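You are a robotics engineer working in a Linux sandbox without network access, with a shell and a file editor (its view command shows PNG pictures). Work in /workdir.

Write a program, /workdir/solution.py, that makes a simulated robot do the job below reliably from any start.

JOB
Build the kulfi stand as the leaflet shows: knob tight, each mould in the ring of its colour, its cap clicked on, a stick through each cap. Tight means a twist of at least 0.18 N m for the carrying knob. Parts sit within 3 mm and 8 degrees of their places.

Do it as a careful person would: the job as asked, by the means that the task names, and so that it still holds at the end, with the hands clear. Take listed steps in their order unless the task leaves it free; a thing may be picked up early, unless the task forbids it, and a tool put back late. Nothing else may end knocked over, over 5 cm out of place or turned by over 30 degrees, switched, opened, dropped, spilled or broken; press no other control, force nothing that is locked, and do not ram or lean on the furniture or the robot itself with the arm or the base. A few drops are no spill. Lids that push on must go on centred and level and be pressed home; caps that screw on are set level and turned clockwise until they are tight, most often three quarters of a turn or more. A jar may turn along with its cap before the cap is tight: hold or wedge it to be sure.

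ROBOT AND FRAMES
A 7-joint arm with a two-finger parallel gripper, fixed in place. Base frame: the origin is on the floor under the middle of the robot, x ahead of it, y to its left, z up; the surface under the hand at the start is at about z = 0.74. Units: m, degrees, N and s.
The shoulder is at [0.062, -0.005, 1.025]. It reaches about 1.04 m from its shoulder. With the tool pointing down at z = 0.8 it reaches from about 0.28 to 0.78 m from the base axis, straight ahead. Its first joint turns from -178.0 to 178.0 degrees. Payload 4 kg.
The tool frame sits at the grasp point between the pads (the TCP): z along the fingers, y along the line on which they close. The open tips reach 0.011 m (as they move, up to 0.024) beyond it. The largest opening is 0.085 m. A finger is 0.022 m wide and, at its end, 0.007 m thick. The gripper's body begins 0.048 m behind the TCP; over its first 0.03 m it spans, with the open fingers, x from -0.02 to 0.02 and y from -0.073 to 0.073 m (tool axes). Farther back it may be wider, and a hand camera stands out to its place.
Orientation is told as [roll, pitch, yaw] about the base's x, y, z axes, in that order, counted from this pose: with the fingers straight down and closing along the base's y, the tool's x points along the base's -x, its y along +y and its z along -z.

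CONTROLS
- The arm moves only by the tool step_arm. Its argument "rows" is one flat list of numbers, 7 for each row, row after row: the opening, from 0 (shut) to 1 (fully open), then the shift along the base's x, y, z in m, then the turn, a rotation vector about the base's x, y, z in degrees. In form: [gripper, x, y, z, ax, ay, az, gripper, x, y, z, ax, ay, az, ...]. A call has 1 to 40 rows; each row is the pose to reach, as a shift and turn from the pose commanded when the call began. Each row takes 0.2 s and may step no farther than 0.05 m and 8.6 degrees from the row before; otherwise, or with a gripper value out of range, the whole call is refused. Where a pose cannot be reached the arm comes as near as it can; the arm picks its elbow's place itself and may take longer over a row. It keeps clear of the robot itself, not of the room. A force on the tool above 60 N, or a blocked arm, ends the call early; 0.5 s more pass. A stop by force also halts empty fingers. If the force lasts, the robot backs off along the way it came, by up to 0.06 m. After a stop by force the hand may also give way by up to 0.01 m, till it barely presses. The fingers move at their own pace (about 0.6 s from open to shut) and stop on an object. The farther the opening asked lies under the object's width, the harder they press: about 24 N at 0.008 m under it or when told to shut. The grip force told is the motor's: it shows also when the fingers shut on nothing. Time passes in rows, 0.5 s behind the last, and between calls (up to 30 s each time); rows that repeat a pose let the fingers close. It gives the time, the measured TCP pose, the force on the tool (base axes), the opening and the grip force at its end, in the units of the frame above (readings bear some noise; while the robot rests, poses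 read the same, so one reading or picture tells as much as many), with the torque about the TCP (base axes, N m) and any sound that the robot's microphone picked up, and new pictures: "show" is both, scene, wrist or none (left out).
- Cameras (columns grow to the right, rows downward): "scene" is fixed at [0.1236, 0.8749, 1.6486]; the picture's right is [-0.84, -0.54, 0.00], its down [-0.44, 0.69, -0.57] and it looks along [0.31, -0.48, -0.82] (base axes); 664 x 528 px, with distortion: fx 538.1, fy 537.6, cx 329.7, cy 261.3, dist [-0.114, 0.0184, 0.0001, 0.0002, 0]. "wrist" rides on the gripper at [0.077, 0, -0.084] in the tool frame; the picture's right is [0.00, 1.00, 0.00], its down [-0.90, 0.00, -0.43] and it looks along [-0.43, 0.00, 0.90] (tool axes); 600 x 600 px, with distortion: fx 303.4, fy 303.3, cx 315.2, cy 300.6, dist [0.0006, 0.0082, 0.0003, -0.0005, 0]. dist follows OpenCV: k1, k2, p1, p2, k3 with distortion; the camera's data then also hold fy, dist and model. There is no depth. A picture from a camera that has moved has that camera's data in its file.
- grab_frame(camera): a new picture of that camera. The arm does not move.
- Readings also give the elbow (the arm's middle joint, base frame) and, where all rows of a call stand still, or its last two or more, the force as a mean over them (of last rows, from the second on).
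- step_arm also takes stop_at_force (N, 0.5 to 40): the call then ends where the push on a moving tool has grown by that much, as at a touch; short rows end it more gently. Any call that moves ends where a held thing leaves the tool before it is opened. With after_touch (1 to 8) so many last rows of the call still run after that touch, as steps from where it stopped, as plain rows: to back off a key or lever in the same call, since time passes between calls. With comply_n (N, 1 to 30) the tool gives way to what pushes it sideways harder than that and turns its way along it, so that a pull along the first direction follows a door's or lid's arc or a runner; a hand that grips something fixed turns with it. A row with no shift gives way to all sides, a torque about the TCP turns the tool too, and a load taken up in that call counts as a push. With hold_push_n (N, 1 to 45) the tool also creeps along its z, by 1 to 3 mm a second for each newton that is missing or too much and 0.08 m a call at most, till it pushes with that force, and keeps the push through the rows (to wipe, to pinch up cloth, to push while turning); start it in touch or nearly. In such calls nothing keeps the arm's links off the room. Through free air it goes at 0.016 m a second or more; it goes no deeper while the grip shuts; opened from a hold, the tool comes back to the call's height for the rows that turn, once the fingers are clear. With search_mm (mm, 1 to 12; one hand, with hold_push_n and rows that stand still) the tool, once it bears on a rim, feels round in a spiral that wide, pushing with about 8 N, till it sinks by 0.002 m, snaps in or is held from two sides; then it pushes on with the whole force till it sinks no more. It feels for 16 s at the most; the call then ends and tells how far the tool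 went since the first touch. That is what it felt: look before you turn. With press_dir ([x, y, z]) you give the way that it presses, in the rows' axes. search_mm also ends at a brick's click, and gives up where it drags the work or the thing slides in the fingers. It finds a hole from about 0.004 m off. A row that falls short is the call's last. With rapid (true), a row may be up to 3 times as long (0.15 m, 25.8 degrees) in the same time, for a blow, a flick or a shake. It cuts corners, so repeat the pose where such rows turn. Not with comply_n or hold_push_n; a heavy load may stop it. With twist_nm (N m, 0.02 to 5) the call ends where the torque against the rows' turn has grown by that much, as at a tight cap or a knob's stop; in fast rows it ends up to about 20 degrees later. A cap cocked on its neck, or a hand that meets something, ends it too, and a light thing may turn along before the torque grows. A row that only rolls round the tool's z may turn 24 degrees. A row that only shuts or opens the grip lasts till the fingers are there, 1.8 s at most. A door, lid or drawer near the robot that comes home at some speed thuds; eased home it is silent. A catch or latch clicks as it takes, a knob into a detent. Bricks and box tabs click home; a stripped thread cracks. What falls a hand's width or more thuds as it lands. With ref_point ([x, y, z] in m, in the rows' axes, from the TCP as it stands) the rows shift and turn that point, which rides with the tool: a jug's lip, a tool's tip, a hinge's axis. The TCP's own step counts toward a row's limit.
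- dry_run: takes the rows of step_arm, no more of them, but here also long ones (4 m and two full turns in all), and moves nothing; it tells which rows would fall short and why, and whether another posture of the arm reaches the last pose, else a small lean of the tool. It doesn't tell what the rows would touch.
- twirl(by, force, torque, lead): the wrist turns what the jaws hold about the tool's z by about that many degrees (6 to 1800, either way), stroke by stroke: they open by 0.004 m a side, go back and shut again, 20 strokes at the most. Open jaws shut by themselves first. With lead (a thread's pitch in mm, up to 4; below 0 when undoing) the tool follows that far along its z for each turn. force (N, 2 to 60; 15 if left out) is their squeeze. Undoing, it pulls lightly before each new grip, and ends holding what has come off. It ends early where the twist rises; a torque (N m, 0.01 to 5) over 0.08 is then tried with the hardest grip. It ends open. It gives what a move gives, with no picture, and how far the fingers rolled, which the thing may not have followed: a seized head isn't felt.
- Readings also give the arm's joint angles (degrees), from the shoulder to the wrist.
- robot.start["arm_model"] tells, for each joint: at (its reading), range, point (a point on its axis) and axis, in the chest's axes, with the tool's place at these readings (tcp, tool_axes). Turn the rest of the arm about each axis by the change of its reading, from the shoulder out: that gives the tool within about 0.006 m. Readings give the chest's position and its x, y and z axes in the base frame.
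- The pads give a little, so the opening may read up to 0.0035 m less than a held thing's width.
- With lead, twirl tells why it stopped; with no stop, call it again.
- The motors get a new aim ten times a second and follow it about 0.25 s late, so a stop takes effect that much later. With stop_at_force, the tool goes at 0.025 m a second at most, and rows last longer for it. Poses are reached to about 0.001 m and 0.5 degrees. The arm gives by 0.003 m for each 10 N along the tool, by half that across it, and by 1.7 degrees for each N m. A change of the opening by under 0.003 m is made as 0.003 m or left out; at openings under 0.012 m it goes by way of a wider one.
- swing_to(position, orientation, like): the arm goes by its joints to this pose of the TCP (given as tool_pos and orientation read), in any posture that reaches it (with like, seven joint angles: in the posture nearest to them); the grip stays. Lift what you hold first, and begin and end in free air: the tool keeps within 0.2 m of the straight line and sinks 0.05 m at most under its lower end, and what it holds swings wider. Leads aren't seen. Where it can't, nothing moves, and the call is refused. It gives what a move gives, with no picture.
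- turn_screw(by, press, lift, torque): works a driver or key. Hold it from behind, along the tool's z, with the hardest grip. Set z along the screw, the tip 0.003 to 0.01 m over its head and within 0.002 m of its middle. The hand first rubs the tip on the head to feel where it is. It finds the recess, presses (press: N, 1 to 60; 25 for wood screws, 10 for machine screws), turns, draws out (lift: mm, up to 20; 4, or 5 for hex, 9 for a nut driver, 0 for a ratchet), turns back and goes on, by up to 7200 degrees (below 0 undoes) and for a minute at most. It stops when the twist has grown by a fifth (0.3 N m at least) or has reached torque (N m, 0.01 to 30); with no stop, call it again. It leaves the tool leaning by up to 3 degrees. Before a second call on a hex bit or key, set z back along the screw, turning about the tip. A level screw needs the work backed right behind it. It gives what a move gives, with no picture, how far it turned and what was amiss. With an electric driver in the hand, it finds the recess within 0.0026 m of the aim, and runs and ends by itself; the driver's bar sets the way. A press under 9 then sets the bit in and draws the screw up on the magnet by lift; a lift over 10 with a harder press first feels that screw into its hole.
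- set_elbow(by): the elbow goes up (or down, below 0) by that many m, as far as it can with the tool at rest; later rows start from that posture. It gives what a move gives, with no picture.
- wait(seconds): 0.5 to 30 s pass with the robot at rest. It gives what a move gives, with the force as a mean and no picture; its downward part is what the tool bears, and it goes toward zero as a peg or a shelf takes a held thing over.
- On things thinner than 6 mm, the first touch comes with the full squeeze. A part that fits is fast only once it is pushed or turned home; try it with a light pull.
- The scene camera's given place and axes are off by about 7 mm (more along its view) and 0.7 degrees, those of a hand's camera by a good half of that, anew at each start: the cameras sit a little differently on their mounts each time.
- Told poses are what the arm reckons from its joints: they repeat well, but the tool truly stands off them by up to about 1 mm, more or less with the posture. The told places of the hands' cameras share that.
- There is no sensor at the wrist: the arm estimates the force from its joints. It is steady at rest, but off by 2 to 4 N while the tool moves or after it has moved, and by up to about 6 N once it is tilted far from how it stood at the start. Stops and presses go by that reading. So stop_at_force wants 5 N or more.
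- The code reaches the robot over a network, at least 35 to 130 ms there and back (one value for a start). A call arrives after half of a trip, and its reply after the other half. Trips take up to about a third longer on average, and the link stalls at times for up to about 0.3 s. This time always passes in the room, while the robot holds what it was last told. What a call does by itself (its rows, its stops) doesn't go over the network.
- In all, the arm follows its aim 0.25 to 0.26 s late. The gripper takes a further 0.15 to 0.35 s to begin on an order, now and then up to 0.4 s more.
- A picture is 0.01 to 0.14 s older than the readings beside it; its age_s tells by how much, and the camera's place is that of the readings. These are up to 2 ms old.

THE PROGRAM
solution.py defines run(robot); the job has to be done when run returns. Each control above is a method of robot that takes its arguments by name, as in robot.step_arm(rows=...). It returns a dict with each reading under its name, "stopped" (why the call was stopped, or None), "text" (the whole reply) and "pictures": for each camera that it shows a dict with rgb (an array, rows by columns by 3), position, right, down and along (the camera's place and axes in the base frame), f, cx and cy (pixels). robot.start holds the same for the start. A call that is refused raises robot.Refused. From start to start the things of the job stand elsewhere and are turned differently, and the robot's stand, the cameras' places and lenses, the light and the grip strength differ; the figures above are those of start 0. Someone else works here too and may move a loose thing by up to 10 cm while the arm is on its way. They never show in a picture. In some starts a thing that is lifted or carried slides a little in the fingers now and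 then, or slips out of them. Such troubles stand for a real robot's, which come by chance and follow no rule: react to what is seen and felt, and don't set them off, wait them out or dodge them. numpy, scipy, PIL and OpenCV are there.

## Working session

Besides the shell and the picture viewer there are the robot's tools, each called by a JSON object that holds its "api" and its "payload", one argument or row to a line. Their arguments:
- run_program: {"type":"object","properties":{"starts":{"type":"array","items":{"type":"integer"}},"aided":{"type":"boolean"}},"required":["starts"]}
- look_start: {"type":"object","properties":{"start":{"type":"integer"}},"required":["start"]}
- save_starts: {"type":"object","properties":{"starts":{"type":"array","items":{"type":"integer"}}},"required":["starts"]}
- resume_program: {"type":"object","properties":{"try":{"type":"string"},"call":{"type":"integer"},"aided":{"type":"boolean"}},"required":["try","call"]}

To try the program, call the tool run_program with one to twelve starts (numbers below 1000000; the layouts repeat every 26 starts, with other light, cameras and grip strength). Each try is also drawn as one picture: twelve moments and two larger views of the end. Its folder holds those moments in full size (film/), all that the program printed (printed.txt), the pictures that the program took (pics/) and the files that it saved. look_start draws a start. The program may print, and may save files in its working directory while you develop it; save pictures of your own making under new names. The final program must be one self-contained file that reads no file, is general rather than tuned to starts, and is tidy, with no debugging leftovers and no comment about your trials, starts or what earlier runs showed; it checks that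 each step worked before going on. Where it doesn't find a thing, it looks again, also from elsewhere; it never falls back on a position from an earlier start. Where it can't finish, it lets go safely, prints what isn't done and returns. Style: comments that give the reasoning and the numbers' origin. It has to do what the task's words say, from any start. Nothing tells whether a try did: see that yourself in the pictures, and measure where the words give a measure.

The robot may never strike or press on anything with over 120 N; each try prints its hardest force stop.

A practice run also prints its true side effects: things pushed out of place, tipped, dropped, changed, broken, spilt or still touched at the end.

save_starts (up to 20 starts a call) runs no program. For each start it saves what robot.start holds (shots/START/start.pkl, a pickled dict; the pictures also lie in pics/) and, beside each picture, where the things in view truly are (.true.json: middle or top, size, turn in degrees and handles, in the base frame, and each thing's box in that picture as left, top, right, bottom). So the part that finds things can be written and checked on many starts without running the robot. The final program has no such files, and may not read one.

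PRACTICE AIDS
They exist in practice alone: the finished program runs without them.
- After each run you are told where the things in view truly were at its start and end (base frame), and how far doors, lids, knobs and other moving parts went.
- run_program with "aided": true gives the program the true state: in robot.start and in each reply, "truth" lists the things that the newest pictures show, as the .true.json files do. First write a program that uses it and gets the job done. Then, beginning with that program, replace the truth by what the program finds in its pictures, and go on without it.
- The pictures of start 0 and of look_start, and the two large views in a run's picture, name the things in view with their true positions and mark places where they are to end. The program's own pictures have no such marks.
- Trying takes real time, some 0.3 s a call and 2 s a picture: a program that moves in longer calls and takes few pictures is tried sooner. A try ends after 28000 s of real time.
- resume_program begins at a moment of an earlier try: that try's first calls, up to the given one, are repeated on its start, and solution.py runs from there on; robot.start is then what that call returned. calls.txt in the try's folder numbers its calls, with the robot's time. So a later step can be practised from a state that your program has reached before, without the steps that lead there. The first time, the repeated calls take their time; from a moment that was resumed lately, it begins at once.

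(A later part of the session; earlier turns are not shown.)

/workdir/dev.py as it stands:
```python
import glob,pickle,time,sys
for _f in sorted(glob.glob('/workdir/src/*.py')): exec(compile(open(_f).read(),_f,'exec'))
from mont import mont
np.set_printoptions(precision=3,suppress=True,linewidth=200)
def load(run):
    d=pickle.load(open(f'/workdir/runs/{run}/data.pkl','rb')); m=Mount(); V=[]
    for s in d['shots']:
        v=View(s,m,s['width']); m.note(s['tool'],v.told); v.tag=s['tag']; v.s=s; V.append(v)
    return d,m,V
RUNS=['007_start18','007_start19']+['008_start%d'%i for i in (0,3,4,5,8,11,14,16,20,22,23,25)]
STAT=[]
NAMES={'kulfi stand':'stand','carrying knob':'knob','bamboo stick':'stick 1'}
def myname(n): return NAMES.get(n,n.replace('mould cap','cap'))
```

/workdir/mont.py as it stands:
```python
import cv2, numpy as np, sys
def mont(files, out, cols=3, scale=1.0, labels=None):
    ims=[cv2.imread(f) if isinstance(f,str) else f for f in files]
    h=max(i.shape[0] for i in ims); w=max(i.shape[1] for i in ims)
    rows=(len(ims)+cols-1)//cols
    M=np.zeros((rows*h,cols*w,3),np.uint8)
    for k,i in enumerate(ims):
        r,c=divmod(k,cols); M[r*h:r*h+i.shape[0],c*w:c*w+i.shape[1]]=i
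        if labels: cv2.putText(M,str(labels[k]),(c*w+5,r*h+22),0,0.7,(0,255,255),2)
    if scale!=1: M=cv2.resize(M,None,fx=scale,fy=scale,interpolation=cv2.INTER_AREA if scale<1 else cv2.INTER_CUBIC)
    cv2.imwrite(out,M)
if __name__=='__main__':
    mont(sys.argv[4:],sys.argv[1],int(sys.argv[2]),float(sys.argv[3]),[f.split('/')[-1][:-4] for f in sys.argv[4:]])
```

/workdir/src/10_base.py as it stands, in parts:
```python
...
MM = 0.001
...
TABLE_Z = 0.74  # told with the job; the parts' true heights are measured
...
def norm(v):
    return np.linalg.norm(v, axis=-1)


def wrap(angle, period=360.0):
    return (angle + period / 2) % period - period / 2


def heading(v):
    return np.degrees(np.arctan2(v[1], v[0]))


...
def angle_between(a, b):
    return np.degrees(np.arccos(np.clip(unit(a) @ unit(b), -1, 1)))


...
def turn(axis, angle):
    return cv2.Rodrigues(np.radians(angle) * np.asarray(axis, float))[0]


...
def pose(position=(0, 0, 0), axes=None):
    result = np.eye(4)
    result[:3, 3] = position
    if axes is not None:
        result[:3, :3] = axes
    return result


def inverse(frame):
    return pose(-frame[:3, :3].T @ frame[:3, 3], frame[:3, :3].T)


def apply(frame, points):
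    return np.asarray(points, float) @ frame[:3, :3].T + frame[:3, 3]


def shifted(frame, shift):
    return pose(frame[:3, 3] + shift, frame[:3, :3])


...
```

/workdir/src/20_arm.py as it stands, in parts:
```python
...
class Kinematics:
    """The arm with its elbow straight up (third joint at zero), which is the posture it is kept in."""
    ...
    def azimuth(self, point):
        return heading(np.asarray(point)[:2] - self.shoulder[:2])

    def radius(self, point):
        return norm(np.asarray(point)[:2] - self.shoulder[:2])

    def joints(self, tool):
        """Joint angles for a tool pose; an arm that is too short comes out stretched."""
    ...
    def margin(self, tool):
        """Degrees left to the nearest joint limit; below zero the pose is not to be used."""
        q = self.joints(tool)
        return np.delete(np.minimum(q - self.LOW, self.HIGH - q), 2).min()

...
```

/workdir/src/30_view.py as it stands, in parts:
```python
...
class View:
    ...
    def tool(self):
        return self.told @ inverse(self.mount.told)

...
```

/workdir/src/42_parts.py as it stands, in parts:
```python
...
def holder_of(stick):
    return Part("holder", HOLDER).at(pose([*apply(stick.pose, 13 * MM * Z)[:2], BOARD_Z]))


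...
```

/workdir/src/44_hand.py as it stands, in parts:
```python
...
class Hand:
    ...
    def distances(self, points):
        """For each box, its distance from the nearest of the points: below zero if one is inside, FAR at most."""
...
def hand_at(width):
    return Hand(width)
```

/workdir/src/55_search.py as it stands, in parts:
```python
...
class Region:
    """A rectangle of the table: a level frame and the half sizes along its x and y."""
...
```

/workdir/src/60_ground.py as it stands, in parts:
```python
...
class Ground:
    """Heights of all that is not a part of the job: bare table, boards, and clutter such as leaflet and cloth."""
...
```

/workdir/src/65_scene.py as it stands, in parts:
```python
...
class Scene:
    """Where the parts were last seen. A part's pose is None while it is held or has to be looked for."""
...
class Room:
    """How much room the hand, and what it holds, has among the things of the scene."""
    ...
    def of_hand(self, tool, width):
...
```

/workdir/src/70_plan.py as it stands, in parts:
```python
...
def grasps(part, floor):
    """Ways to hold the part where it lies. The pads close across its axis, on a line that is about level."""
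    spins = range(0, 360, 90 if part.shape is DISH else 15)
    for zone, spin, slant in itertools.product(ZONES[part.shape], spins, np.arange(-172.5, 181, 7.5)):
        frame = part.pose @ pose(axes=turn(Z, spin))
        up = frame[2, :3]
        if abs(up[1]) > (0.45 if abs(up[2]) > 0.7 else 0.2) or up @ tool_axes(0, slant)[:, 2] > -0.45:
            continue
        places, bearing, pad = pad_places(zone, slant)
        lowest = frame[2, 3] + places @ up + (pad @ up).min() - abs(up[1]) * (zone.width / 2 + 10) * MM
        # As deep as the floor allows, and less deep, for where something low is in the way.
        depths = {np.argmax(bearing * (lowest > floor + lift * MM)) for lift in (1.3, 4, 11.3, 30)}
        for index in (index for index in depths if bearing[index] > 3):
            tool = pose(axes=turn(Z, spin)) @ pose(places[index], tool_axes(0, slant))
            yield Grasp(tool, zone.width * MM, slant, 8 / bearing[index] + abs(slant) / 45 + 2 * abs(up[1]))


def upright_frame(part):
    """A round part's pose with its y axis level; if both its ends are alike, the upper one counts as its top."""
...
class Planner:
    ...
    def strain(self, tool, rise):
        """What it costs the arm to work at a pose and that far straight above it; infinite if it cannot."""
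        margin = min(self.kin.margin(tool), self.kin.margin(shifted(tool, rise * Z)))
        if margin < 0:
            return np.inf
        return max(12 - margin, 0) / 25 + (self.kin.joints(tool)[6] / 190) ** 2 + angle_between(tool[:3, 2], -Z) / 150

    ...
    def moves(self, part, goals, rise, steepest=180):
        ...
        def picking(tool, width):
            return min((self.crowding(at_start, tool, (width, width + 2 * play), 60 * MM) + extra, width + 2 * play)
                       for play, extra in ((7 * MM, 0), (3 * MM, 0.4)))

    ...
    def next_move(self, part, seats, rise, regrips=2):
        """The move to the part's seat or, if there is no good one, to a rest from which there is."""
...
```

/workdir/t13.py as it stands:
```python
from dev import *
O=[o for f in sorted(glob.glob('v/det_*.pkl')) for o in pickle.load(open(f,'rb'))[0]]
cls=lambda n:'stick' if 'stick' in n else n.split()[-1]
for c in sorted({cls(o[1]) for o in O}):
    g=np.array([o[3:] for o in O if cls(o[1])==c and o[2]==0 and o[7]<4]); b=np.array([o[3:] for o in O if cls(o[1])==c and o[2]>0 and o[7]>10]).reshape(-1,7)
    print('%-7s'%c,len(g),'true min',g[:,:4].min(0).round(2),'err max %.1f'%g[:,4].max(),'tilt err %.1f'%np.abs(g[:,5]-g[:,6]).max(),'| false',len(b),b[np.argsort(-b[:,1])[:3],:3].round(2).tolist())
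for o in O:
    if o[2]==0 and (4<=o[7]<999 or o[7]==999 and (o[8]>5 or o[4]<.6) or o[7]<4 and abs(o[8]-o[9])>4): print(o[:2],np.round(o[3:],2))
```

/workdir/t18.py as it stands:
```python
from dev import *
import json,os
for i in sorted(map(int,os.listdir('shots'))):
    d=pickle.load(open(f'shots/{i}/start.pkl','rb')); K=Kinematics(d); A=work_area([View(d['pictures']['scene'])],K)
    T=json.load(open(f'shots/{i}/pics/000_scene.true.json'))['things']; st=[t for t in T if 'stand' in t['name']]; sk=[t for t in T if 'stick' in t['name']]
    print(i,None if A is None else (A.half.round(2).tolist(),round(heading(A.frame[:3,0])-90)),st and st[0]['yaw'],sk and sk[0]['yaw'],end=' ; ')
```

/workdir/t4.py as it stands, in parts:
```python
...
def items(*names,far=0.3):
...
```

View /workdir/start0/pics/000_scene.png

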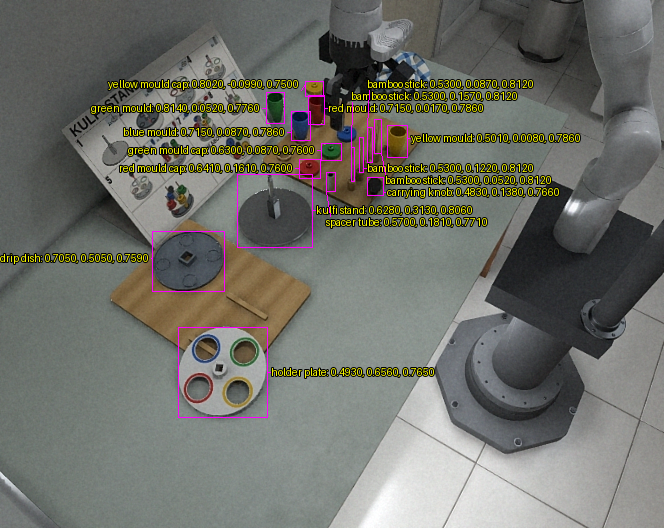

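```bash
cd /workdir && cat >> dev.py <<'EOF'
def log(*a):
    if a[0]=='find': STAT.append(a[1:])
    else: print(*a)
EOF
export OMP_NUM_THREADS=1 OPENBLAS_NUM_THREADS=1
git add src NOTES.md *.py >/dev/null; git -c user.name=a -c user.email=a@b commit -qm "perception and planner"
(python t12.py 0 3 4 5 8 11 > /tmp/a.txt 2>&1 &  python t12.py 14 16 20 22 23 25 > /tmp/b.txt 2>&1; wait); cat /tmp/a.txt /tmp/b.txt; python t13.py; python t18.py
```

```text
008_start0 [ 0.055  0.026 -0.234  0.03  -0.01   0.019] [0.163 0.375] [0.01 0.  ]
008_start3 [-0.045 -0.002 -0.103  0.014  0.013  0.028] [0.163 0.375] [0.02 0.  ]
008_start3 holder plate MISSING
008_start4 [-0.128  0.049  0.037  0.053  0.037 -0.128] [0.16  0.373] [0.02 0.  ]
008_start5 [ 0.046  0.031 -0.21   0.034 -0.018 -0.004] [0.172 0.386] [0.01 1.74]
008_start8 [ 0.238 -0.18  -0.132 -0.085 -0.115  0.089] [0.165 0.382] [0.01 0.  ]
008_start11 [ 0.19   0.105 -0.115  0.084 -0.07  -0.001] [0.168 0.385] [0.02 0.  ]
008_start14 [-0.012 -0.353 -0.06  -0.144 -0.003 -0.022] [0.164 0.387] [0.03 7.2 ]
008_start16 [ 0.296 -0.076  0.01   0.027 -0.089 -0.052] [0.165 0.38 ] [0.01 0.  ]
008_start20 [ 0.813 -0.008 -0.206  0.02  -0.325  0.234] [0.163 0.38 ] [0.02 1.25]
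008_start22 [ 0.096  0.049 -0.337  0.038 -0.017 -0.048] [0.162 0.375] [0. 0.]
008_start23 [ 0.001 -0.147 -0.093 -0.01   0.026  0.008] [0.165 0.377] [0.02 0.  ]
008_start25 [-0.106 -0.015 -0.266 -0.002  0.023 -0.03 ] [0.16  0.375] [0.03 8.44]
cap     36 true min [0.24 0.64 0.86 3.59] err max 2.4 tilt err 1.6 | false 0 []
dish    12 true min [0.49 0.61 0.93 2.47] err max 2.4 tilt err 0.0 | false 0 []
knob    12 true min [0.25 0.62 0.72 2.46] err max 1.6 tilt err 1.1 | false 0 []
mould   48 true min [0.33 0.61 0.83 2.73] err max 3.6 tilt err 0.7 | false 0 []
plate   11 true min [0.47 0.82 0.98 1.68] err max 1.5 tilt err 0.6 | false 0 []
stand   12 true min [0.37 0.62 0.98 3.37] err max 1.9 tilt err 0.0 | false 0 []
stick   47 true min [0.22 0.71 0.98 1.36] err max 1.6 tilt err 0.8 | false 0 []
tube    12 true min [0.28 0.55 0.92 3.35] err max 2.2 tilt err 0.0 | false 0 []
('008_start0', 'stick 2') [0.25 0.6  0.97 1.91 5.25 0.25 0.  ]
0 ([0.17, 0.38], -90) -90.0 -90.0 ; 1 ([0.16, 0.38], -90) -89.0 -90.0 ; 2 ([0.16, 0.38], -90) -87.0 -90.0 ; 3 ([0.16, 0.38], -180) -5.0 180.0 ; 4 ([0.17, 0.38], -90) -90.0 -90.0 ; 5 ([0.17, 0.4], -135) -135.0 -135.0 ; 6 ([0.16, 0.38], -90) -4.0 -90.0 ; 7 ([0.16, 0.37], -90) -89.0 -90.0 ; 8 ([0.16, 0.37], -90) -92.0 -88.0 ; 9 ([0.17, 0.38], -90) -88.0 -90.0 ; 10 ([0.16, 0.37], -90) -90.0 -90.0 ; 11 ([0.16, 0.39], -90) -90.0 -93.0 ; 12 ([0.16, 0.39], -90) 87.0 -85.0 ; 13 ([0.15, 0.39], -93) -96.0 -90.0 ; 14 ([0.19, 0.41], -142) -136.0 -135.0 ; 15 ([0.16, 0.38], -90) -92.0 -90.0 ; 16 ([0.16, 0.37], -90) 177.0 -90.0 ; 17 ([0.17, 0.37], -90) -90.0 -90.0 ; 18 ([0.16, 0.38], -90) 176.0 -90.0 ; 19 ([0.17, 0.38], -90) -96.0 -90.0 ; 20 ([0.17, 0.37], -179) -175.0 180.0 ; 21 ([0.16, 0.37], -180) 174.0 180.0 ; 22 ([0.16, 0.37], -90) -88.0 -90.0 ; 23 ([0.16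, 0.38], -90) -91.0 -90.0 ; 24 ([0.15, 0.34], -177) 180.0 180.0 ; 25 ([0.16, 0.39], -82) -87.0 -90.0 ; bash: git: command not found
bash: git: command not found
```

```bash
cd /workdir && cat > t19.py <<'EOF'
from dev import *
SEAT={DISH:8,PLATE:58,SPACER:76.8,KNOB:119.8,MOULD:13,CAP:78,STICK:16}
def scene_of(r):
    out,x,poses,g=pickle.load(open(f'v/det_{r}.pkl','rb')); S=Scene()
    for n,p in poses.items(): S.parts[n].pose=p
    G=Ground.__new__(Ground); G.__dict__.update(g); G.region=Region(g['region']['frame'],g['region']['half']); S.ground=G; S.area=G.region
    S.holders=[holder_of(p) for p in S.parts.values() if p.shape is STICK]
    return S
if __name__=='__main__':
  for a in sys.argv[1:]:
    r='008_start'+a; S=scene_of(r); K=Kinematics(pickle.load(open(f'shots/{a}/start.pkl','rb'))); P=Planner(S,K); print(r,'stand r %.2f'%K.radius(S.stand.middle))
    for i,p in enumerate(list(S.parts.values())[1:]):
        if p.pose is None: continue
        at=RING_PLACES[i%4] if i>=4 else (0,0)
        seats=[(S.stand.pose@pose(np.array([*at,SEAT[p.shape]])*MM,turn(Z,s)),0) for s in range(0,360,90 if p.shape.keyed else 15)]
        rise={DISH:135,PLATE:85,SPACER:66,KNOB:25,MOULD:62,CAP:20,STICK:92}[p.shape]*MM
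        for k in range(4):
            t0=time.time(); m=P.next_move(p,seats,rise)
            if m is None: print('  ',p.name,'NONE',p.tilt); break
            T0,T1=m.start@m.grasp.tool,m.goal@m.grasp.tool; final=any(m.goal is s for s,_ in seats)
            print('  %-13s tilt %3.0f r %.2f cost %.1f slant %4.0f w %.0f/%.0f tcp %s lean %2.0f/%2.0f j7 %4.0f/%4.0f room %.0f/%.0f %s %.1fs'%(p.name,p.tilt,K.radius(p.middle),m.cost,m.grasp.slant,m.grasp.width/MM,m.opening/MM,np.round([norm(m.grasp.tool[:2,3])/MM,m.grasp.tool[2,3]/MM]),angle_between(T0[:3,2],-Z),angle_between(T1[:3,2],-Z),K.joints(T0)[6],K.joints(T1)[6],Room(S,[p],p).of_hand(T0,m.opening)/MM,Room(S,[p]).of_hand(T1,m.grasp.width+LET_GO)/MM,'' if final else 'REST',time.time()-t0))
            p.pose=m.goal
            if final: break
EOF
export OMP_NUM_THREADS=1 OPENBLAS_NUM_THREADS=1; python t19.py 0 5
```

```text
008_start0 stand r 0.65
   drip dish NONE 0.0
   holder plate NONE 10.639711183303675
   spacer tube NONE 0.0
  knob          tilt   0 r 0.45 cost 2.3 slant  -15 w 33/47 tcp [ 6. 28.] lean 15/15 j7   80/  56 room 13/17  2.6s
   blue mould NONE 0.0
   green mould NONE 0.0
   yellow mould NONE 0.0
   red mould NONE 0.0
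   blue cap NONE 0.0
   green cap NONE 0.0
   yellow cap NONE 0.0
   red cap NONE 0.0
   stick 1 NONE 0.1472063036506029
   stick 2 NONE 0.24601235603670632
   stick 3 NONE 0.2702831843333841
   stick 4 NONE 0.2245432150156636
008_start5 stand r 0.64
   drip dish NONE 0.0
  holder plate  tilt   0 r 0.59 cost 4.2 slant   -8 w 26/40 tcp [ 9. 31.] lean  8/ 7 j7  -14/  17 room 20/4  5.6s
   spacer tube NONE 0.0
   knob NONE 180.0
   blue mould NONE 0.0
   green mould NONE 0.0Traceback (most recent call last):
  File "/workdir/t19.py", line 18, in <module>
    t0=time.time(); m=P.next_move(p,seats,rise)
                      ~~~~~~~~~~~^^^^^^^^^^^^^^
  File "/workdir/src/70_plan.py", line 144, in next_move
    direct = next(self.moves(part, seats, rise, steepest), None)
  File "/workdir/src/70_plan.py", line 108, in moves
    for grasp in (grasp for grasp in grasps(part.at(start), floor) if abs(grasp.slant) <= steepest):
                 ^^^^^^^^^^^^^^^^^^^^^^^^^^^^^^^^^^^^^^^^^^^^^^^^^^^^^^^^^^^^^^^^^^^^^^^^^^^^^^^^^^
  File "/workdir/src/70_plan.py", line 108, in <genexpr>
    for grasp in (grasp for grasp in grasps(part.at(start), floor) if abs(grasp.slant) <= steepest):
                                     ~~~~~~^^^^^^^^^^^^^^^^^^^^^^^
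  File "/workdir/src/70_plan.py", line 46, in grasps
    depths = {np.argmax(bearing * (lowest > floor + lift * MM)) for lift in (1.3, 4, 11.3, 30)}
              ~~~~~~~~~^^^^^^^^^^^^^^^^^^^^^^^^^^^^^^^^^^^^^^^^
    return _wrapfunc(a, 'argmax', axis=axis, out=out, **kwds)
    return bound(*args, **kwds)
ValueError: attempt to get argmax of an empty sequence
```

```bash
cd /workdir && cat > t20.py <<'EOF'
from t19 import *
S=scene_of('008_start0'); K=Kinematics(pickle.load(open(f'shots/0/start.pkl','rb'))); P=Planner(S,K)
for n in ('drip dish','spacer tube','blue mould','stick 1'):
    p=S.parts[n]; st=upright_frame(p); floor=apply(p.pose,p.shape.surface)[:,2].min(); G=list(grasps(p.at(st),floor)); print(n,len(G),floor)
    R=Room(S,[p],p)
    for g in sorted(G,key=lambda g:g.cost+P.strain(st@g.tool,.045))[:6]:
        T=st@g.tool; h=hand_at(g.width)
        print('  ',g.slant,g.cost,g.tool[:3,3]/MM,P.strain(T,.045),R.of_hand(T,g.width),R.of_hand(T,g.width+.014),(h.distances(apply(inverse(T),R.floor))/MM).round(1))
EOF
export OMP_NUM_THREADS=1 OPENBLAS_NUM_THREADS=1; sed -i 's/        places, bearing, pad = pad_places(zone, slant)/&\n        if not len(places):\n            continue/' src/70_plan.py; python t20.py
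```

```text
drip dish 148 0.7488120801659723
   30.0 1.7069920150049778 [-6.967  0.    31.227] 0.29644246591704326 -0.001 0.02 [-0.  -0.   1.4  1.4 20.  20.  20.  20.  20.  20.  20.  20.  20.  20.  20.  20.  20.  20. ]
   37.5 1.9019137841635092 [-8.57   0.    30.488] 0.4003219785813499 -0.001 0.02 [-0.  -0.   1.4  1.4 19.1 19.1 20.  20.  20.  20.  20.  20.  20.  20.  20.  20.  20.  20. ]
   -30.0 1.7069920150049782 [-6.967  0.    31.227] 0.6055353156824818 -0.001 0.02 [-0.  -0.   1.4  1.4 20.  20.  20.  20.  20.  20.  20.  20.  20.  20.  20.  20.  20.  20. ]
   -37.5 1.9019137841635092 [-8.57   0.    30.488] 0.563213312373586 -0.001 0.02 [-0.  -0.   1.4  1.4 19.1 19.1 20.  20.  20.  20.  20.  20.  20.  20.  20.  20.  20.  20. ]
   37.5 1.9019137841635094 [-0.    -8.57  30.488] 0.5803736503158611 -0.001 0.02 [-0.  -0.   1.4  1.4 19.1 19.1 20.  20.  20.  20.  20.  20.  20.  20.  20.  20.  20.  20. ]
   -37.5 1.9019137841635094 [-0.    -8.57  30.488] 0.6902424954578097 -0.001 0.02 [-0.  -0.   1.4  1.4 19.1 19.1 20.  20.  20.  20.  20.  20.  20.  20.  20.  20.  20.  20. ]
spacer tube 816 0.7500004059318975
   0.0 0.3225392263635067 [ 0.     0.    38.414] 0.000564696425300387 -0.001 0.02 [ 0.1  0.1  1.5  1.5 11.8 11.8 10.2 10.2 20.  20.  20.  20.  20.  20.  20.  20.  20.  20. ]
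   0.0 0.322539226363507 [ 0.     0.    38.414] 0.003045276766718214 -0.001 0.02 [ 0.1  0.1  1.5  1.5 11.8 11.8 10.2 10.2 20.  20.  20.  20.  20.  20.  20.  20.  20.  20. ]
   0.0 0.32253922636350724 [ 0.     0.    38.414] 0.010549490045101396 -0.001 0.02 [ 0.   0.   1.4  1.4 11.8 11.8 10.2 10.2 20.  20.  20.  20.  20.  20.  20.  20.  20.  20. ]
   0.0 0.3225392263635075 [ 0.     0.    38.414] 0.017991231069354872 -0.001 0.019346621929995502 [ 0.   0.   1.4  1.4 11.8 11.8 10.2 10.2 20.  20.  20.  20.  20.  20.  20.  20.  20.  20. ]
   0.0 0.32253922636350774 [ 0.     0.    38.414] 0.03299965762612125 -0.001 0.00812662787877939 [ 0.1  0.1  1.5  1.5 11.8 11.8 10.2 10.2 20.  20.  20.  20.  20.  20.  20.  20.  20.  20. ]
   0.0 0.322539226363508 [ 0.     0.    38.414] 0.045402559333210364 -0.001 0.019676074624636903 [ 0.1  0.1  1.5  1.5 11.8 11.8 10.2 10.2 20.  20.  20.  20.  20.  20.  20.  20.  20.  20. ]
blue mould 408 0.7505597824740079
   0.0 0.5416293590105375 [ 0.     0.    78.049] 0.0015405857657115915 -0.001 0.011371388219872092 [ 0.   0.   1.4  1.4 20.  20.  20.  20.  20.  20.  20.  20.  20.  20.  20.  20.  20.  20. ]
   0.0 0.5416293590105467 [ 0.     0.    78.049] 0.0015758575288411189 -0.001 0.011162409379454414 [ 0.   0.   1.3  1.3 20.  20.  20.  20.  20.  20.  20.  20.  20.  20.  20.  20.  20.  20. ]
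   0.0 0.5416293590105409 [ 0.     0.    78.049] 0.013970687963800896 -0.001 0.015773186535174153 [ 0.   0.   1.4  1.4 20.  20.  20.  20.  20.  20.  20.  20.  20.  20.  20.  20.  20.  20. ]
   0.0 0.541629359010555 [ 0.     0.    78.049] 0.014076503253189479 -0.001 0.011382536652892006 [ 0.   0.   1.4  1.4 20.  20.  20.  20.  20.  20.  20.  20.  20.  20.  20.  20.  20.  20. ]
   0.0 0.5416293590105498 [ 0.     0.    78.049] 0.03886616412310904 -0.001 0.02 [ 0.   0.   1.3  1.3 20.  20.  20.  20.  20.  20.  20.  20.  20.  20.  20.  20.  20.  20. ]
   0.0 0.5416293590105619 [ 0.     0.    78.049] 0.03904252293875675 -0.001 0.015825692676131146 [ 0.   0.   1.4  1.4 20.  20.  20.  20.  20.  20.  20.  20.  20.  20.  20.  20.  20.  20. ]
stick 1 408 0.7497792874240493
   0.0 0.32453406746695324 [  0.      0.    120.424] 0.0015866052212003881 -0.001 0.005720606128967877 [ 0.1  0.1  1.4  1.4 12.  12.  10.5 10.5 20.  20.  20.  20.  20.  20.  20.  20.  20.  20. ]
   0.0 0.3255361717557504 [  0.      0.    120.424] 0.003934857472947655 -0.001 0.005653755272925178 [ 0.   0.   1.3  1.3 12.  12.  10.5 10.5 20.  20.  20.  20.  20.  20.  20.  20.  20.  20. ]
   0.0 0.3233353151669385 [  0.      0.    120.424] 0.011703726930671949 -0.001 0.004708765756303091 [ 0.1  0.1  1.4  1.4 12.  12.  10.5 10.5 20.  20.  20.  20.  20.  20.  20.  20.  20.  20. ]
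   0.0 0.3262733362821042 [  0.      0.    120.424] 0.018748483685913753 -0.001 0.0047366655533057755 [ 0.1  0.1  1.4  1.4 12.  12.  10.5 10.5 20.  20.  20.  20.  20.  20.  20.  20.  20.  20. ]
   0.0 0.32202160784392037 [  0.      0.    120.424] 0.03428622260136234 -0.001 0.0069696123473446244 [ 0.   0.   1.3  1.3 12.  12.  10.5 10.5 20.  20.  20.  20.  20.  20.  20.  20.  20.  20. ]
   0.0 0.3266953245017655 [  0.      0.    120.424] 0.04602748386009875 -0.001 0.0060098490331535305 [ 0.1  0.1  1.4  1.4 12.  12.  10.5 10.5 20.  20.  20.  20.  20.  20.  20.  20.  20.  20. ]
```

```bash
cd /workdir && sed -i 's/(width, width + 2 \* play), 60/(width + 2 * MM, width + 2 * play), 60/' src/70_plan.py && export OMP_NUM_THREADS=1 OPENBLAS_NUM_THREADS=1; (python t19.py 0 11 >/tmp/a.txt 2>&1 & python t19.py 5 8 >/tmp/b.txt 2>&1; wait); cat /tmp/a.txt /tmp/b.txt
```

```text
Still running in the background as job /tmp/bash_jobs.1000/49251ba0acc7 (pid 2944).
```

```bash
kill -- -$(cat /tmp/bash_jobs.1000/49251ba0acc7/pid); sleep 1; cat /tmp/a.txt /tmp/b.txt; cd /workdir; export OMP_NUM_THREADS=1 OPENBLAS_NUM_THREADS=1; (timeout 100 python -u t19.py 0 11 >/tmp/a.txt 2>&1 & timeout 100 python -u t19.py 5 8 >/tmp/b.txt 2>&1; wait); cat /tmp/a.txt /tmp/b.txt
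```

```text
008_start0 stand r 0.65
   drip dish NONE 0.0
  holder plate  tilt  11 r 0.79 cost 2.3 slant   30 w 26/40 tcp [ 5. 32.] lean 19/30 j7   39/ 127 room 20/20 REST 11.4s
  holder plate  tilt   0 r 0.51 cost 4.4 slant  -15 w 26/40 tcp [ 6. 32.] lean 15/15 j7   -9/-119 room 20/3  9.5s
  spacer tube   tilt   0 r 0.54 cost 2.6 slant    8 w 18/32 tcp [ 0. 56.] lean  8/ 8 j7   13/  36 room 19/7  7.7s
  knob          tilt   0 r 0.45 cost 1.6 slant    8 w 33/47 tcp [ 2. 36.] lean  7/ 8 j7   -4/   2 room 10/17  1.9s
  blue mould    tilt   0 r 0.66 cost 1.6 slant    0 w 41/55 tcp [ 0. 78.] lean  0/ 0 j7   37/   1 room 20/7  1.8s
  green mould   tilt   0 r 0.76 cost 2.7 slant   15 w 41/55 tcp [ 2. 80.] lean 15/15 j7   -5/ 119 room 20/6  1.7s
  yellow mould  tilt   0 r 0.44 cost 2.5 slant    0 w 41/55 tcp [ 0. 78.] lean  0/ 0 j7   -1/   3 room 20/5  3.5s
  red mould     tilt   0 r 0.66 cost 1.4 slant    0 w 41/55 tcp [ 0. 78.] lean  0/ 0 j7   -1/ -63 room 20/6  1.6s
  blue cap      tilt   0 r 0.57 cost 2.3 slant    0 w 14/28 tcp [ 0. 37.] lean  0/ 0 j7   -2/   1 room 20/6  5.0s
  green cap     tilt   0 r 0.58 cost 2.3 slant    0 w 14/28 tcp [ 0. 37.] lean  0/ 0 j7    6/ -69 room 20/6  5.7s
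  yellow cap    tilt   0 r 0.75 cost 2.8 slant    8 w 14/28 tcp [ 1. 38.] lean  7/ 8 j7   -8/   4 room 20/6  3.0s
  red cap       tilt   0 r 0.60 cost 2.2 slant    0 w 14/28 tcp [ 0. 37.] lean  0/ 0 j7   -0/ -48 room 20/6  5.9s
   stick 1 NONE 0.1472063036506029
   stick 2 NONE 0.24601235603670632
   stick 3 NONE 0.2702831843333841
   stick 4 NONE 0.2245432150156636
008_start11 stand r 0.71
   drip dish NONE 0.0
  holder plate  tilt   6 r 0.84 cost 2.6 slant   22 w 26/40 tcp [ 3. 32.] lean 27/23 j7  -27/ -28 room 20/9  0.5s
  spacer tube   tilt   0 r 0.49 cost 1.8 slant    8 w 18/32 tcp [ 1. 40.] lean  8/ 8 j7   14/  -2 room 20/8  3.0s
  knob          tilt   0 r 0.52 cost 1.2 slant    8 w 33/47 tcp [ 2. 36.] lean  7/ 8 j7    5/  -2 room 20/17  0.3s
   blue mould NONE 0.0
  green mould   tilt   0 r 0.73 cost 3.3 slant    8 w 41/55 tcp [ 1. 79.] lean  8/ 8 j7    2/ -61 room 20/3  2.3s
  yellow mould  tilt   0 r 0.71 cost 1.6 slant    8 w 41/55 tcp [ 1. 79.] lean  8/ 8 j7   -1/  -0 room 20/7  1.4s
  red mould     tilt   0 r 0.70 cost 1.7 slant    8 w 41/55 tcp [ 1. 79.] lean  7/ 8 j7   45/ -55 room 20/7  1.4s
  blue cap      tilt   0 r 0.62 cost 2.7 slant   15 w 48/62 tcp [ 1. 24.] lean 15/15 j7   75/  16 room 20/5  3.0s
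  green cap     tilt   0 r 0.63 cost 2.9 slant    8 w 14/28 tcp [ 1. 38.] lean  8/ 8 j7    4/ -46 room 20/5  6.8s
  yellow cap    tilt   0 r 0.63 cost 2.2 slant    0 w 14/28 tcp [ 0. 37.] lean  0/ 0 j7    4/  -0 room 20/6  4.8s
  red cap       tilt   0 r 0.61 cost 2.5 slant    0 w 14/28 tcp [ 0. 37.] lean  0/ 0 j7   -6/ -50 room 13/6  6.7s
  stick 1       tilt   0 r 0.56 cost 1.8 slant   15 w 5/19 tcp [  2. 122.] lean 15/15 j7  -69/  15 room 11/11  1.0s
  stick 2       tilt   0 r 0.53 cost 1.3 slant   15 w 5/19 tcp [  2. 122.] lean 15/15 j7    8/  56 room 20/9  0.7s
   stick 3 NONE 0.24534340390323012
   stick 4 NONE 0.13624787201916702
008_start5 stand r 0.64
  drip dish     tilt   0 r 0.73 cost 3.4 slant  -30 w 27/41 tcp [ 7. 31.] lean 30/30 j7  -82/ -63 room 20/7  1.2s
  holder plate  tilt   0 r 0.59 cost 1.8 slant    0 w 26/40 tcp [ 0. 36.] lean  0/ 0 j7  -30/   3 room 20/9  3.4s
  spacer tube   tilt   0 r 0.62 cost 1.9 slant    0 w 18/32 tcp [ 0. 38.] lean  0/ 0 j7   69/ -12 room 12/8  5.4s
  knob          tilt 180 r 0.73 cost 4.8 slant -120 w 33/47 tcp [14.  8.] lean 60/33 j7  114/  20 room 20/20 REST 2.4s
  knob          tilt  90 r 0.52 cost 3.3 slant   38 w 33/47 tcp [17. 34.] lean 52/38 j7  -36/-123 room 20/20 REST 0.7s
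  knob          tilt   0 r 0.61 cost 0.9 slant    0 w 33/47 tcp [ 0. 36.] lean  0/ 0 j7   -7/ -12 room 20/17  0.3s
  blue mould    tilt   0 r 0.74 cost 1.6 slant    8 w 41/55 tcp [ 1. 79.] lean  8/ 7 j7    2/ -18 room 20/7  0.9s
  green mould   tilt   0 r 0.85 cost 2.9 slant   30 w 41/55 tcp [ 5. 80.] lean 30/30 j7   35/-109 room 16/7  0.9s
   yellow mould NONE 78.52003509453162
  red mould     tilt   0 r 0.79 cost 2.2 slant   22 w 41/55 tcp [ 3. 80.] lean 23/23 j7   -8/  45 room 20/7  0.8s
  blue cap      tilt   0 r 0.66 cost 2.2 slant    0 w 14/28 tcp [ 0. 37.] lean  0/ 0 j7    4/ -15 room 20/6  5.7s
  green cap     tilt   0 r 0.70 cost 2.2 slant    0 w 14/28 tcp [ 0. 37.] lean  0/ 0 j7   -3/  15 room 20/6  3.9s
  yellow cap    tilt  22 r 0.77 cost 3.0 slant   30 w 48/62 tcp [ 7. 21.] lean 15/30 j7  -27/ 104 room 20/9  1.3s
  red cap       tilt   0 r 0.66 cost 2.2 slant    0 w 14/28 tcp [ 0. 37.] lean  0/ 0 j7    1/  22 room 20/6  5.1s
   stick 1 NONE 0.0795767335823487
   stick 2 NONE 0.18259075634813154
   stick 3 NONE 0.17570863476317045
   stick 4 NONE 0.17570863476317045
008_start8 stand r 0.60
  drip dish     tilt   0 r 0.76 cost 3.4 slant  -30 w 27/41 tcp [ 7. 31.] lean 30/30 j7  -97/  49 room 20/7  0.9s
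  holder plate  tilt   0 r 0.65 cost 1.8 slant    0 w 26/40 tcp [ 0. 36.] lean  0/ 0 j7    9/ -22 room 20/9  3.2s
  spacer tube   tilt   0 r 0.51 cost 1.8 slant   -8 w 18/32 tcp [ 1. 40.] lean  8/ 7 j7   10/  -6 room 20/8  5.2s
   knob NONE 91.11936103993963
  blue mould    tilt   0 r 0.65 cost 1.4 slant    0 w 41/55 tcp [ 0. 78.] lean  0/ 0 j7   17/ -27 room 20/7  1.7s
  green mould   tilt   0 r 0.68 cost 1.3 slant    0 w 41/55 tcp [ 0. 78.] lean  0/ 0 j7   -1/   6 room 20/7  1.2s
  yellow mould  tilt   0 r 0.53 cost 1.3 slant    0 w 41/55 tcp [ 0. 78.] lean  0/ 0 j7   -3/ -18 room 20/7  1.7s
  red mould     tilt   0 r 0.68 cost 1.3 slant    0 w 41/55 tcp [ 0. 78.] lean  0/ 0 j7   -4/  -5 room 20/7  1.4s
  blue cap      tilt   0 r 0.46 cost 2.3 slant    0 w 14/28 tcp [ 0. 37.] lean  0/ 0 j7   45/ -12 room 16/6  5.3s
  green cap     tilt   0 r 0.57 cost 2.2 slant    0 w 14/28 tcp [ 0. 37.] lean  0/ 0 j7    2/   6 room 20/6  4.9s
  yellow cap    tilt   0 r 0.74 cost 2.6 slant    8 w 14/28 tcp [ 1. 38.] lean  8/ 8 j7   -3/  -3 room 20/6  2.5s
  red cap       tilt   0 r 0.56 cost 2.2 slant    0 w 14/28 tcp [ 0. 37.] lean  0/ 0 j7   -5/  -5 room 20/6  5.5s
  stick 1       tilt   0 r 0.47 cost 0.4 slant    0 w 5/19 tcp [  0. 120.] lean  0/ 0 j7    8/   3 room 20/15  0.4s
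   stick 2 NONE 0.07475535804131955
   stick 3 NONE 0.2804695846659024
   stick 4 NONE 0.38545441779402423
008_start0 stand r 0.65
008_start5 stand r 0.64
  drip dish     tilt   0 r 0.73 cost 3.4 slant  -30 w 27/41 tcp [ 7. 31.] lean 30/30 j7  -82/ -63 room 20/7  1.3s
  holder plate  tilt   0 r 0.59 cost 1.8 slant    0 w 26/40 tcp [ 0. 36.] lean  0/ 0 j7  -30/   3 room 20/9  3.7s
  spacer tube   tilt   0 r 0.62 cost 1.9 slant    0 w 18/32 tcp [ 0. 38.] lean  0/ 0 j7   69/ -12 room 12/8  5.8s
  knob          tilt 180 r 0.73 cost 4.8 slant -120 w 33/47 tcp [14.  8.] lean 60/33 j7  114/  20 room 20/20 REST 2.7s
  knob          tilt  90 r 0.52 cost 3.3 slant   38 w 33/47 tcp [17. 34.] lean 52/38 j7  -36/-123 room 20/20 REST 0.8s
  knob          tilt   0 r 0.61 cost 0.9 slant    0 w 33/47 tcp [ 0. 36.] lean  0/ 0 j7   -7/ -12 room 20/17  0.4s
  blue mould    tilt   0 r 0.74 cost 1.6 slant    8 w 41/55 tcp [ 1. 79.] lean  8/ 7 j7    2/ -18 room 20/7  1.0s
  green mould   tilt   0 r 0.85 cost 2.9 slant   30 w 41/55 tcp [ 5. 80.] lean 30/30 j7   35/-109 room 16/7  0.9s
   yellow mould NONE 78.52003509453162
  red mould     tilt   0 r 0.79 cost 2.2 slant   22 w 41/55 tcp [ 3. 80.] lean 23/23 j7   -8/  45 room 20/7  0.9s
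  blue cap      tilt   0 r 0.66 cost 2.2 slant    0 w 14/28 tcp [ 0. 37.] lean  0/ 0 j7    4/ -15 room 20/6  6.1s
  green cap     tilt   0 r 0.70 cost 2.2 slant    0 w 14/28 tcp [ 0. 37.] lean  0/ 0 j7   -3/  15 room 20/6  4.2s
  yellow cap    tilt  22 r 0.77 cost 3.0 slant   30 w 48/62 tcp [ 7. 21.] lean 15/30 j7  -27/ 104 room 20/9  1.4s
  red cap       tilt   0 r 0.66 cost 2.2 slant    0 w 14/28 tcp [ 0. 37.] lean  0/ 0 j7    1/  22 room 20/6  5.4s
   stick 1 NONE 0.0795767335823487
   stick 2 NONE 0.18259075634813154
   stick 3 NONE 0.17570863476317045
   stick 4 NONE 0.17570863476317045
008_start8 stand r 0.60
  drip dish     tilt   0 r 0.76 cost 3.4 slant  -30 w 27/41 tcp [ 7. 31.] lean 30/30 j7  -97/  49 room 20/7  0.9s
  holder plate  tilt   0 r 0.65 cost 1.8 slant    0 w 26/40 tcp [ 0. 36.] lean  0/ 0 j7    9/ -22 room 20/9  3.2s
  spacer tube   tilt   0 r 0.51 cost 1.8 slant   -8 w 18/32 tcp [ 1. 40.] lean  8/ 7 j7   10/  -6 room 20/8  5.4s
   knob NONE 91.11936103993963
  blue mould    tilt   0 r 0.65 cost 1.4 slant    0 w 41/55 tcp [ 0. 78.] lean  0/ 0 j7   17/ -27 room 20/7  1.7s
  green mould   tilt   0 r 0.68 cost 1.3 slant    0 w 41/55 tcp [ 0. 78.] lean  0/ 0 j7   -1/   6 room 20/7  1.3s
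  yellow mould  tilt   0 r 0.53 cost 1.3 slant    0 w 41/55 tcp [ 0. 78.] lean  0/ 0 j7   -3/ -18 room 20/7  1.7s
  red mould     tilt   0 r 0.68 cost 1.3 slant    0 w 41/55 tcp [ 0. 78.] lean  0/ 0 j7   -4/  -5 room 20/7  1.4s
  blue cap      tilt   0 r 0.46 cost 2.3 slant    0 w 14/28 tcp [ 0. 37.] lean  0/ 0 j7   45/ -12 room 16/6  5.3s
  green cap     tilt   0 r 0.57 cost 2.2 slant    0 w 14/28 tcp [ 0. 37.] lean  0/ 0 j7    2/   6 room 20/6  5.4s
  yellow cap    tilt   0 r 0.74 cost 2.6 slant    8 w 14/28 tcp [ 1. 38.] lean  8/ 8 j7   -3/  -3 room 20/6  2.8s
  red cap       tilt   0 r 0.56 cost 2.2 slant    0 w 14/28 tcp [ 0. 37.] lean  0/ 0 j7   -5/  -5 room 20/6  6.1s
  stick 1       tilt   0 r 0.47 cost 0.4 slant    0 w 5/19 tcp [  0. 120.] lean  0/ 0 j7    8/   3 room 20/15  0.4s
   stick 2 NONE 0.07475535804131955
   stick 3 NONE 0.2804695846659024
   stick 4 NONE 0.38545441779402423bash: kill: (-2944) - No such process
```

```bash
cd /workdir && cat > t20.py <<'EOF'
from t19 import *
a,n=sys.argv[1:3]
S=scene_of('008_start'+a); K=Kinematics(pickle.load(open(f'shots/{a}/start.pkl','rb'))); P=Planner(S,K)
for i,p in enumerate(list(S.parts.values())[1:]):
    at=RING_PLACES[i%4] if i>=4 else (0,0)
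    seats=[S.stand.pose@pose(np.array([*at,SEAT[p.shape]])*MM,turn(Z,s)) for s in range(0,360,90 if p.shape.keyed else 15)]
    if p.name==n: break
    p.pose=seats[0]
rise={DISH:135,PLATE:85,SPACER:66,KNOB:25,MOULD:62,CAP:20,STICK:92}[p.shape]*MM
st=upright_frame(p); floor=apply(p.pose,p.shape.surface)[:,2].min(); G=list(grasps(p.at(st),floor)); print(n,len(G),floor,K.radius(p.middle),'axis',wrap(heading(p.pose[:3,2])-K.azimuth(p.middle)),'stand yaw',wrap(heading(S.stand.pose[:3,0])-K.azimuth(S.stand.middle),90))
R=Room(S,[p],p); R2=Room(S,[p])
def show(T,R,w):
    h=hand_at(w); d=h.distances(apply(inverse(T),R.things)); f=np.minimum(h.distances(apply(inverse(T),R.floor)),apply(T,h.corners)[...,2].min(1)-TABLE_Z)
    return 'q %s things %.0f@%d floor %.1f,%.0f@%d'%(K.joints(T)[3:].round(),d.min()/MM,d.argmin(),f[:2].min()/MM,f[2:].min()/MM,f[2:].argmin()+2)
for g in sorted(G,key=lambda g:g.cost+P.strain(st@g.tool,.045))[:int(sys.argv[3])]:
    T=st@g.tool; print('  pick',g.slant,'%.1f %.1f'%(g.cost,P.strain(T,.045)),(g.tool[:3,3]/MM).round(),show(T,R,g.width+.014))
for sl in sorted({abs(g.slant) for g in G if abs(g.slant)<62}):
    g=[g for g in G if abs(g.slant)==sl]; c=[(-min(K.margin(s@x.tool),K.margin(shifted(s@x.tool,rise*Z))),j,k) for j,s in enumerate(seats) for k,x in enumerate(g[:8])]
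    m,j,k=min(c); T=seats[j]@g[k].tool; print('  place',g[k].slant,'margin %.0f'%-m,show(T,R2,g[k].width+LET_GO),K.joints(shifted(T,rise*Z))[3:].round())
EOF
export OMP_NUM_THREADS=1 OPENBLAS_NUM_THREADS=1; python t20.py 0 'drip dish' 4; python t20.py 11 'drip dish' 4; python t20.py 11 'blue mould' 4;  python t20.py 5 'yellow mould' 14; python t20.py 8 knob 14
```

```text
drip dish 148 0.7488120801659723 0.8202361635474427 axis -23.588641739837755 stand yaw -28.232860799739765
  pick 30.0 1.7 0.3 [-7.  0. 31.] q [ 36.  27.  53. -59.] things 20@0 floor 2.4,8@2
  pick 37.5 1.9 0.4 [-9.  0. 30.] q [ 47.  41.  44. -74.] things 20@0 floor 2.3,8@3
  pick -30.0 1.7 0.6 [-7.  0. 31.] q [ 36.  27.  53. 121.] things 20@0 floor 2.4,8@2
  pick -37.5 1.9 0.6 [-9.  0. 30.] q [ 47.  41.  44. 106.] things 20@0 floor 2.3,8@3
  place 0.0 margin 33 q [ 59.   0.  61. -29.] things -28@12 floor 15.1,20@3 [ 50.   0.  78. -29.]
  place 7.5 margin 37 q [ 67.   5.  51. -33.] things -22@12 floor 19.8,20@2 [ 58.   4.  68. -31.]
  place 15.0 margin 38 q [ 67. -18.  52.  79.] things -14@12 floor 19.5,20@2 [ 59. -15.  69.  74.]
  place 22.5 margin 35 q [ 71. -29.  49.  90.] things -10@10 floor 19.7,20@2 [ 64. -24.  64.  82.]
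  place 30.0 margin 34 q [ 74. -40.  48. 103.] things -10@10 floor 13.9,19@3 [ 69. -34.  61.  91.]
  place -37.5 margin 36 q [ 76. -51.  50. -66.] things -8@10 floor 18.7,20@2 [ 72. -43.  61. -80.]
  place -45.0 margin 40 q [ 77. -60.  54. -55.] things -7@4 floor 18.5,20@14 [ 75. -52.  62. -70.]
  place -52.5 margin 45 q [ 78. -68.  59. -47.] things -13@14 floor 13.5,-2@14 [ 77. -61.  65. -61.]
  place -60.0 margin 44 q [ 77. -74.  64. -40.] things -16@14 floor 13.6,-14@14 [ 78. -69.  68. -53.]
drip dish 148 0.7501858299184 0.8920282668690294 axis 163.54481249872003 stand yaw -31.3797698323385
  pick 52.5 2.3 0.6 [-11.   0.  28.] q [ 29.  58.  47. -85.] things 20@0 floor 1.9,7@3
  pick -52.5 2.3 0.6 [-11.   0.  28.] q [29. 58. 47. 95.] things 20@0 floor 1.9,1@14
  pick -60.0 2.4 0.6 [-13.   0.  26.] q [35. 74. 46. 79.] things 20@0 floor 1.8,-14@14
  pick 60.0 2.4 0.7 [-13.   0.  26.] q [  35.   74.   46. -101.] things 20@0 floor 1.8,7@3
  place 0.0 margin 1 q [ 35.   0.  75. -32.] things -28@12 floor 14.9,20@3 [ 18.   0.  96. -32.]
  place 7.5 margin 18 q [ 47.   5.  62. -35.] things -27@12 floor 14.6,20@3 [ 35.   4.  80. -34.]
  place 15.0 margin 33 q [ 59.  11.  49. -42.] things -15@12 floor 14.3,20@3 [ 50.   9.  65. -38.]
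  place 22.5 margin 30 q [ 55. -25.  56.  81.] things -5@7 floor 14.0,19@3 [ 47. -22.  71.  74.]
  place 30.0 margin 36 q [ 59. -36.  53.  92.] things -6@7 floor 13.7,19@3 [ 53. -31.  66.  82.]
  place -37.5 margin 39 q [ 63. -47.  53. -77.] things -6@6 floor 18.5,20@2 [ 58. -41.  64. -89.]
  place -45.0 margin 41 q [ 65. -58.  55. -66.] things -7@4 floor 18.3,20@14 [ 62. -51.  63. -79.]
  place -52.5 margin 44 q [ 66. -67.  58. -56.] things -9@14 floor 13.3,-2@14 [ 66. -60.  64. -69.]
  place -60.0 margin 44 q [ 66. -74.  63. -49.] things -9@14 floor 13.4,-14@14 [ 68. -69.  67. -61.]
blue mould 408 0.7503364990322144 0.7150603142249551 axis 131.8466116983367 stand yaw -31.3797698323385
  pick 7.5 0.8 0.1 [-1. -0. 79.] q [44. -1. 67.  6.] things 12@2 floor 7.0,8@3
  pick 7.5 0.8 0.1 [-1.  0. 79.] q [ 44.   1.  67. -11.] things 11@2 floor 7.0,8@2
  pick 7.5 0.8 0.1 [-1. -0. 79.] q [43. -3. 68. 23.] things 17@2 floor 7.0,8@2
  pick 7.5 0.8 0.1 [-1.  0. 79.] q [ 42.   4.  68. -27.] things 11@2 floor 7.0,8@2
  place 0.0 margin -17 q [  0.   0.  99. -32.] things 2@6 floor 20.0,20@2 [  0.   0. 103. -32.]
  place -7.5 margin -17 q [  0.  -4. 105. -31.] things 7@1 floor 20.0,20@2 [  0.  -4. 109. -32.]
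  place 15.0 margin 20 q [43.  1. 59. -3.] things -3@6 floor 20.0,20@2 [37.  1. 68. -3.]
  place 22.5 margin 31 q [ 53. -16.  50.  41.] things -8@10 floor 20.0,20@2 [ 48. -14.  57.  38.]
  place 30.0 margin 34 q [ 55. -31.  50.  70.] things -12@11 floor 20.0,20@2 [ 51. -28.  56.  65.]
  place 37.5 margin 35 q [ 58.  44.  49. -86.] things -7@4 floor 20.0,20@2 [ 55.  40.  55. -80.]
  place -45.0 margin 34 q [64. 58. 48. 79.] things -7@5 floor 20.0,20@2 [62. 53. 52. 86.]
  place -52.5 margin 36 q [67. 71. 50. 66.] things -8@5 floor 20.0,20@2 [67. 66. 52. 73.]
  place -60.0 margin 40 q [70. 81. 54. 54.] things -8@5 floor 20.0,20@2 [70. 77. 55. 61.]
yellow mould 48 0.7393884437474199 0.5535671022445253 axis 133.75473407118 stand yaw 3.0568079236503536
  pick 22.5 1.1 0.4 [-3.  0. 80.] q [113.  95.  55.  12.] things 3@4 floor 7.0,-5@14
  pick 22.5 1.1 0.4 [-5.  0. 80.] q [113.  95.  55.  12.] things 1@4 floor 7.0,-3@14
  pick 30.0 1.3 0.3 [-5.  0. 80.] q [113.  92.  46.  20.] things -2@4 floor 7.0,8@3
  pick 30.0 1.3 0.3 [-6.  0. 80.] q [113.  92.  46.  20.] things -3@4 floor 7.0,8@2
  pick 37.5 1.5 0.3 [-7.  0. 79.] q [111.  85.  38.  31.] things -4@4 floor 7.0,8@3
  pick 37.5 1.5 0.3 [-8.  0. 79.] q [111.  85.  38.  31.] things -4@4 floor 7.0,8@2
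  pick 45.0 1.6 0.3 [-10.   0.  78.] q [109.  73.  32.  48.] things -5@4 floor 7.0,8@2
  pick 52.5 1.8 0.3 [-11.   0.  77.] q [106.  55.  28.  69.] things -7@4 floor 7.0,8@3
  pick -60.0 2.0 0.3 [-13.   0.  75.] q [101.  34.  29. -87.] things -7@5 floor 7.0,8@2
  pick -52.5 1.8 0.5 [-11.   0.  77.] q [ 106.   55.   28. -111.] things -7@5 floor 7.0,8@2
  pick -67.5 2.1 0.2 [-15.   0.  73.] q [ 96.  16.  34. -67.] things -6@5 floor 7.0,8@3
  pick 60.0 2.0 0.4 [-13.   0.  75.] q [101.  34.  29.  93.] things -7@4 floor 7.0,8@3
  pick -75.0 2.3 0.1 [-16.   0.  71.] q [ 90.   4.  41. -53.] things -6@5 floor 7.0,9@3
  pick -67.5 2.2 0.2 [-9.  0. 73.] q [ 96.  16.  33. -67.] things -8@5 floor 7.0,8@3
  place 22.5 margin 40 q [ 64.  25.  54. -77.] things -8@10 floor 20.0,20@2 [ 60.  23.  61. -73.]
  place 30.0 margin 40 q [ 60. -34.  61.  96.] things 6@1 floor 20.0,20@2 [ 57. -32.  67.  92.]
  place -37.5 margin 43 q [ 63. -44.  61. -75.] things 6@0 floor 20.0,20@2 [ 60. -41.  66. -80.]
  place -45.0 margin 45 q [ 64. -52.  63. -67.] things 4@2 floor 20.0,20@2 [ 62. -50.  67. -72.]
  place -52.5 margin 43 q [ 65. -60.  66. -59.] things 5@2 floor 20.0,20@2 [ 64. -58.  69. -65.]
  place -60.0 margin 46 q [80. 79. 60. 45.] things -9@10 floor 20.0,20@2 [80. 75. 61. 52.]
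knob 89 0.7401160294750722 0.408226442637609 axis -157.72420309918778 stand yaw -22.172335907601564
  pick -90.0 2.8 0.0 [-13.   0.  23.] q [116.  -1.  26.  24.] things 20@0 floor 7.3,9@2
  pick -90.0 2.8 0.0 [-19.   0.  22.] q [116.  -1.  27.  24.] things 20@0 floor 7.3,9@3
  pick -97.5 2.9 0.1 [-13.   0.  21.] q [109.   4.  37.  18.] things 20@0 floor 7.3,9@2
  pick -97.5 3.0 0.1 [-19.   0.  21.] q [108.   4.  38.  18.] things 20@0 floor 7.3,9@2
  pick -82.5 2.6 0.6 [-13.   0.  25.] q [123. -15.  14.  40.] things 20@0 floor 7.3,9@2
  pick -82.5 2.6 0.5 [-20.   0.  25.] q [123. -14.  15.  39.] things 20@0 floor 7.3,9@3
  pick -105.0 3.1 0.1 [-13.   0.  19.] q [101.   6.  48.  15.] things 20@0 floor 6.6,9@2
  pick -105.0 3.1 0.1 [-20.   0.  18.] q [100.   6.  50.  15.] things 20@0 floor 7.3,9@2
  pick -112.5 3.3 0.1 [-13.   0.  18.] q [93.  7. 59. 13.] things 20@0 floor 6.2,9@3
  pick -112.5 3.4 0.1 [-21.   0.  19.] q [93.  7. 60. 13.] things 20@0 floor 7.3,9@3
  pick -120.0 3.4 0.2 [-11.   0.  17.] q [85.  8. 70. 12.] things 20@0 floor 4.9,9@3
  pick -120.0 3.4 0.2 [-12.   0.  16.] q [84.  8. 70. 12.] things 20@0 floor 5.9,9@2
  pick -120.0 3.6 0.2 [-20.   0.  17.] q [85.  8. 71. 12.] things 20@0 floor 7.3,9@3
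  pick -127.5 3.6 0.2 [-11.   0.  15.] q [76.  9. 80. 11.] things 20@0 floor 4.5,9@3
  place -30.0 margin 46 q [ 78. -35.  60. -77.] things 18@0 floor 20.0,20@2 [ 76. -34.  63. -80.]
  place -37.5 margin 48 q [ 80. -44.  62. -68.] things 18@0 floor 20.0,20@2 [ 79. -43.  64. -71.]
  place -45.0 margin 48 q [82. 53. 62. 59.] things 12@1 floor 20.0,20@2 [81. 52. 64. 62.]
  place -52.5 margin 44 q [83. 60. 66. 51.] things 12@1 floor 20.0,20@2 [82. 59. 68. 54.]
  place -60.0 margin 40 q [83. 66. 71. 45.] things 12@1 floor 20.0,20@2 [83. 65. 72. 47.]
```

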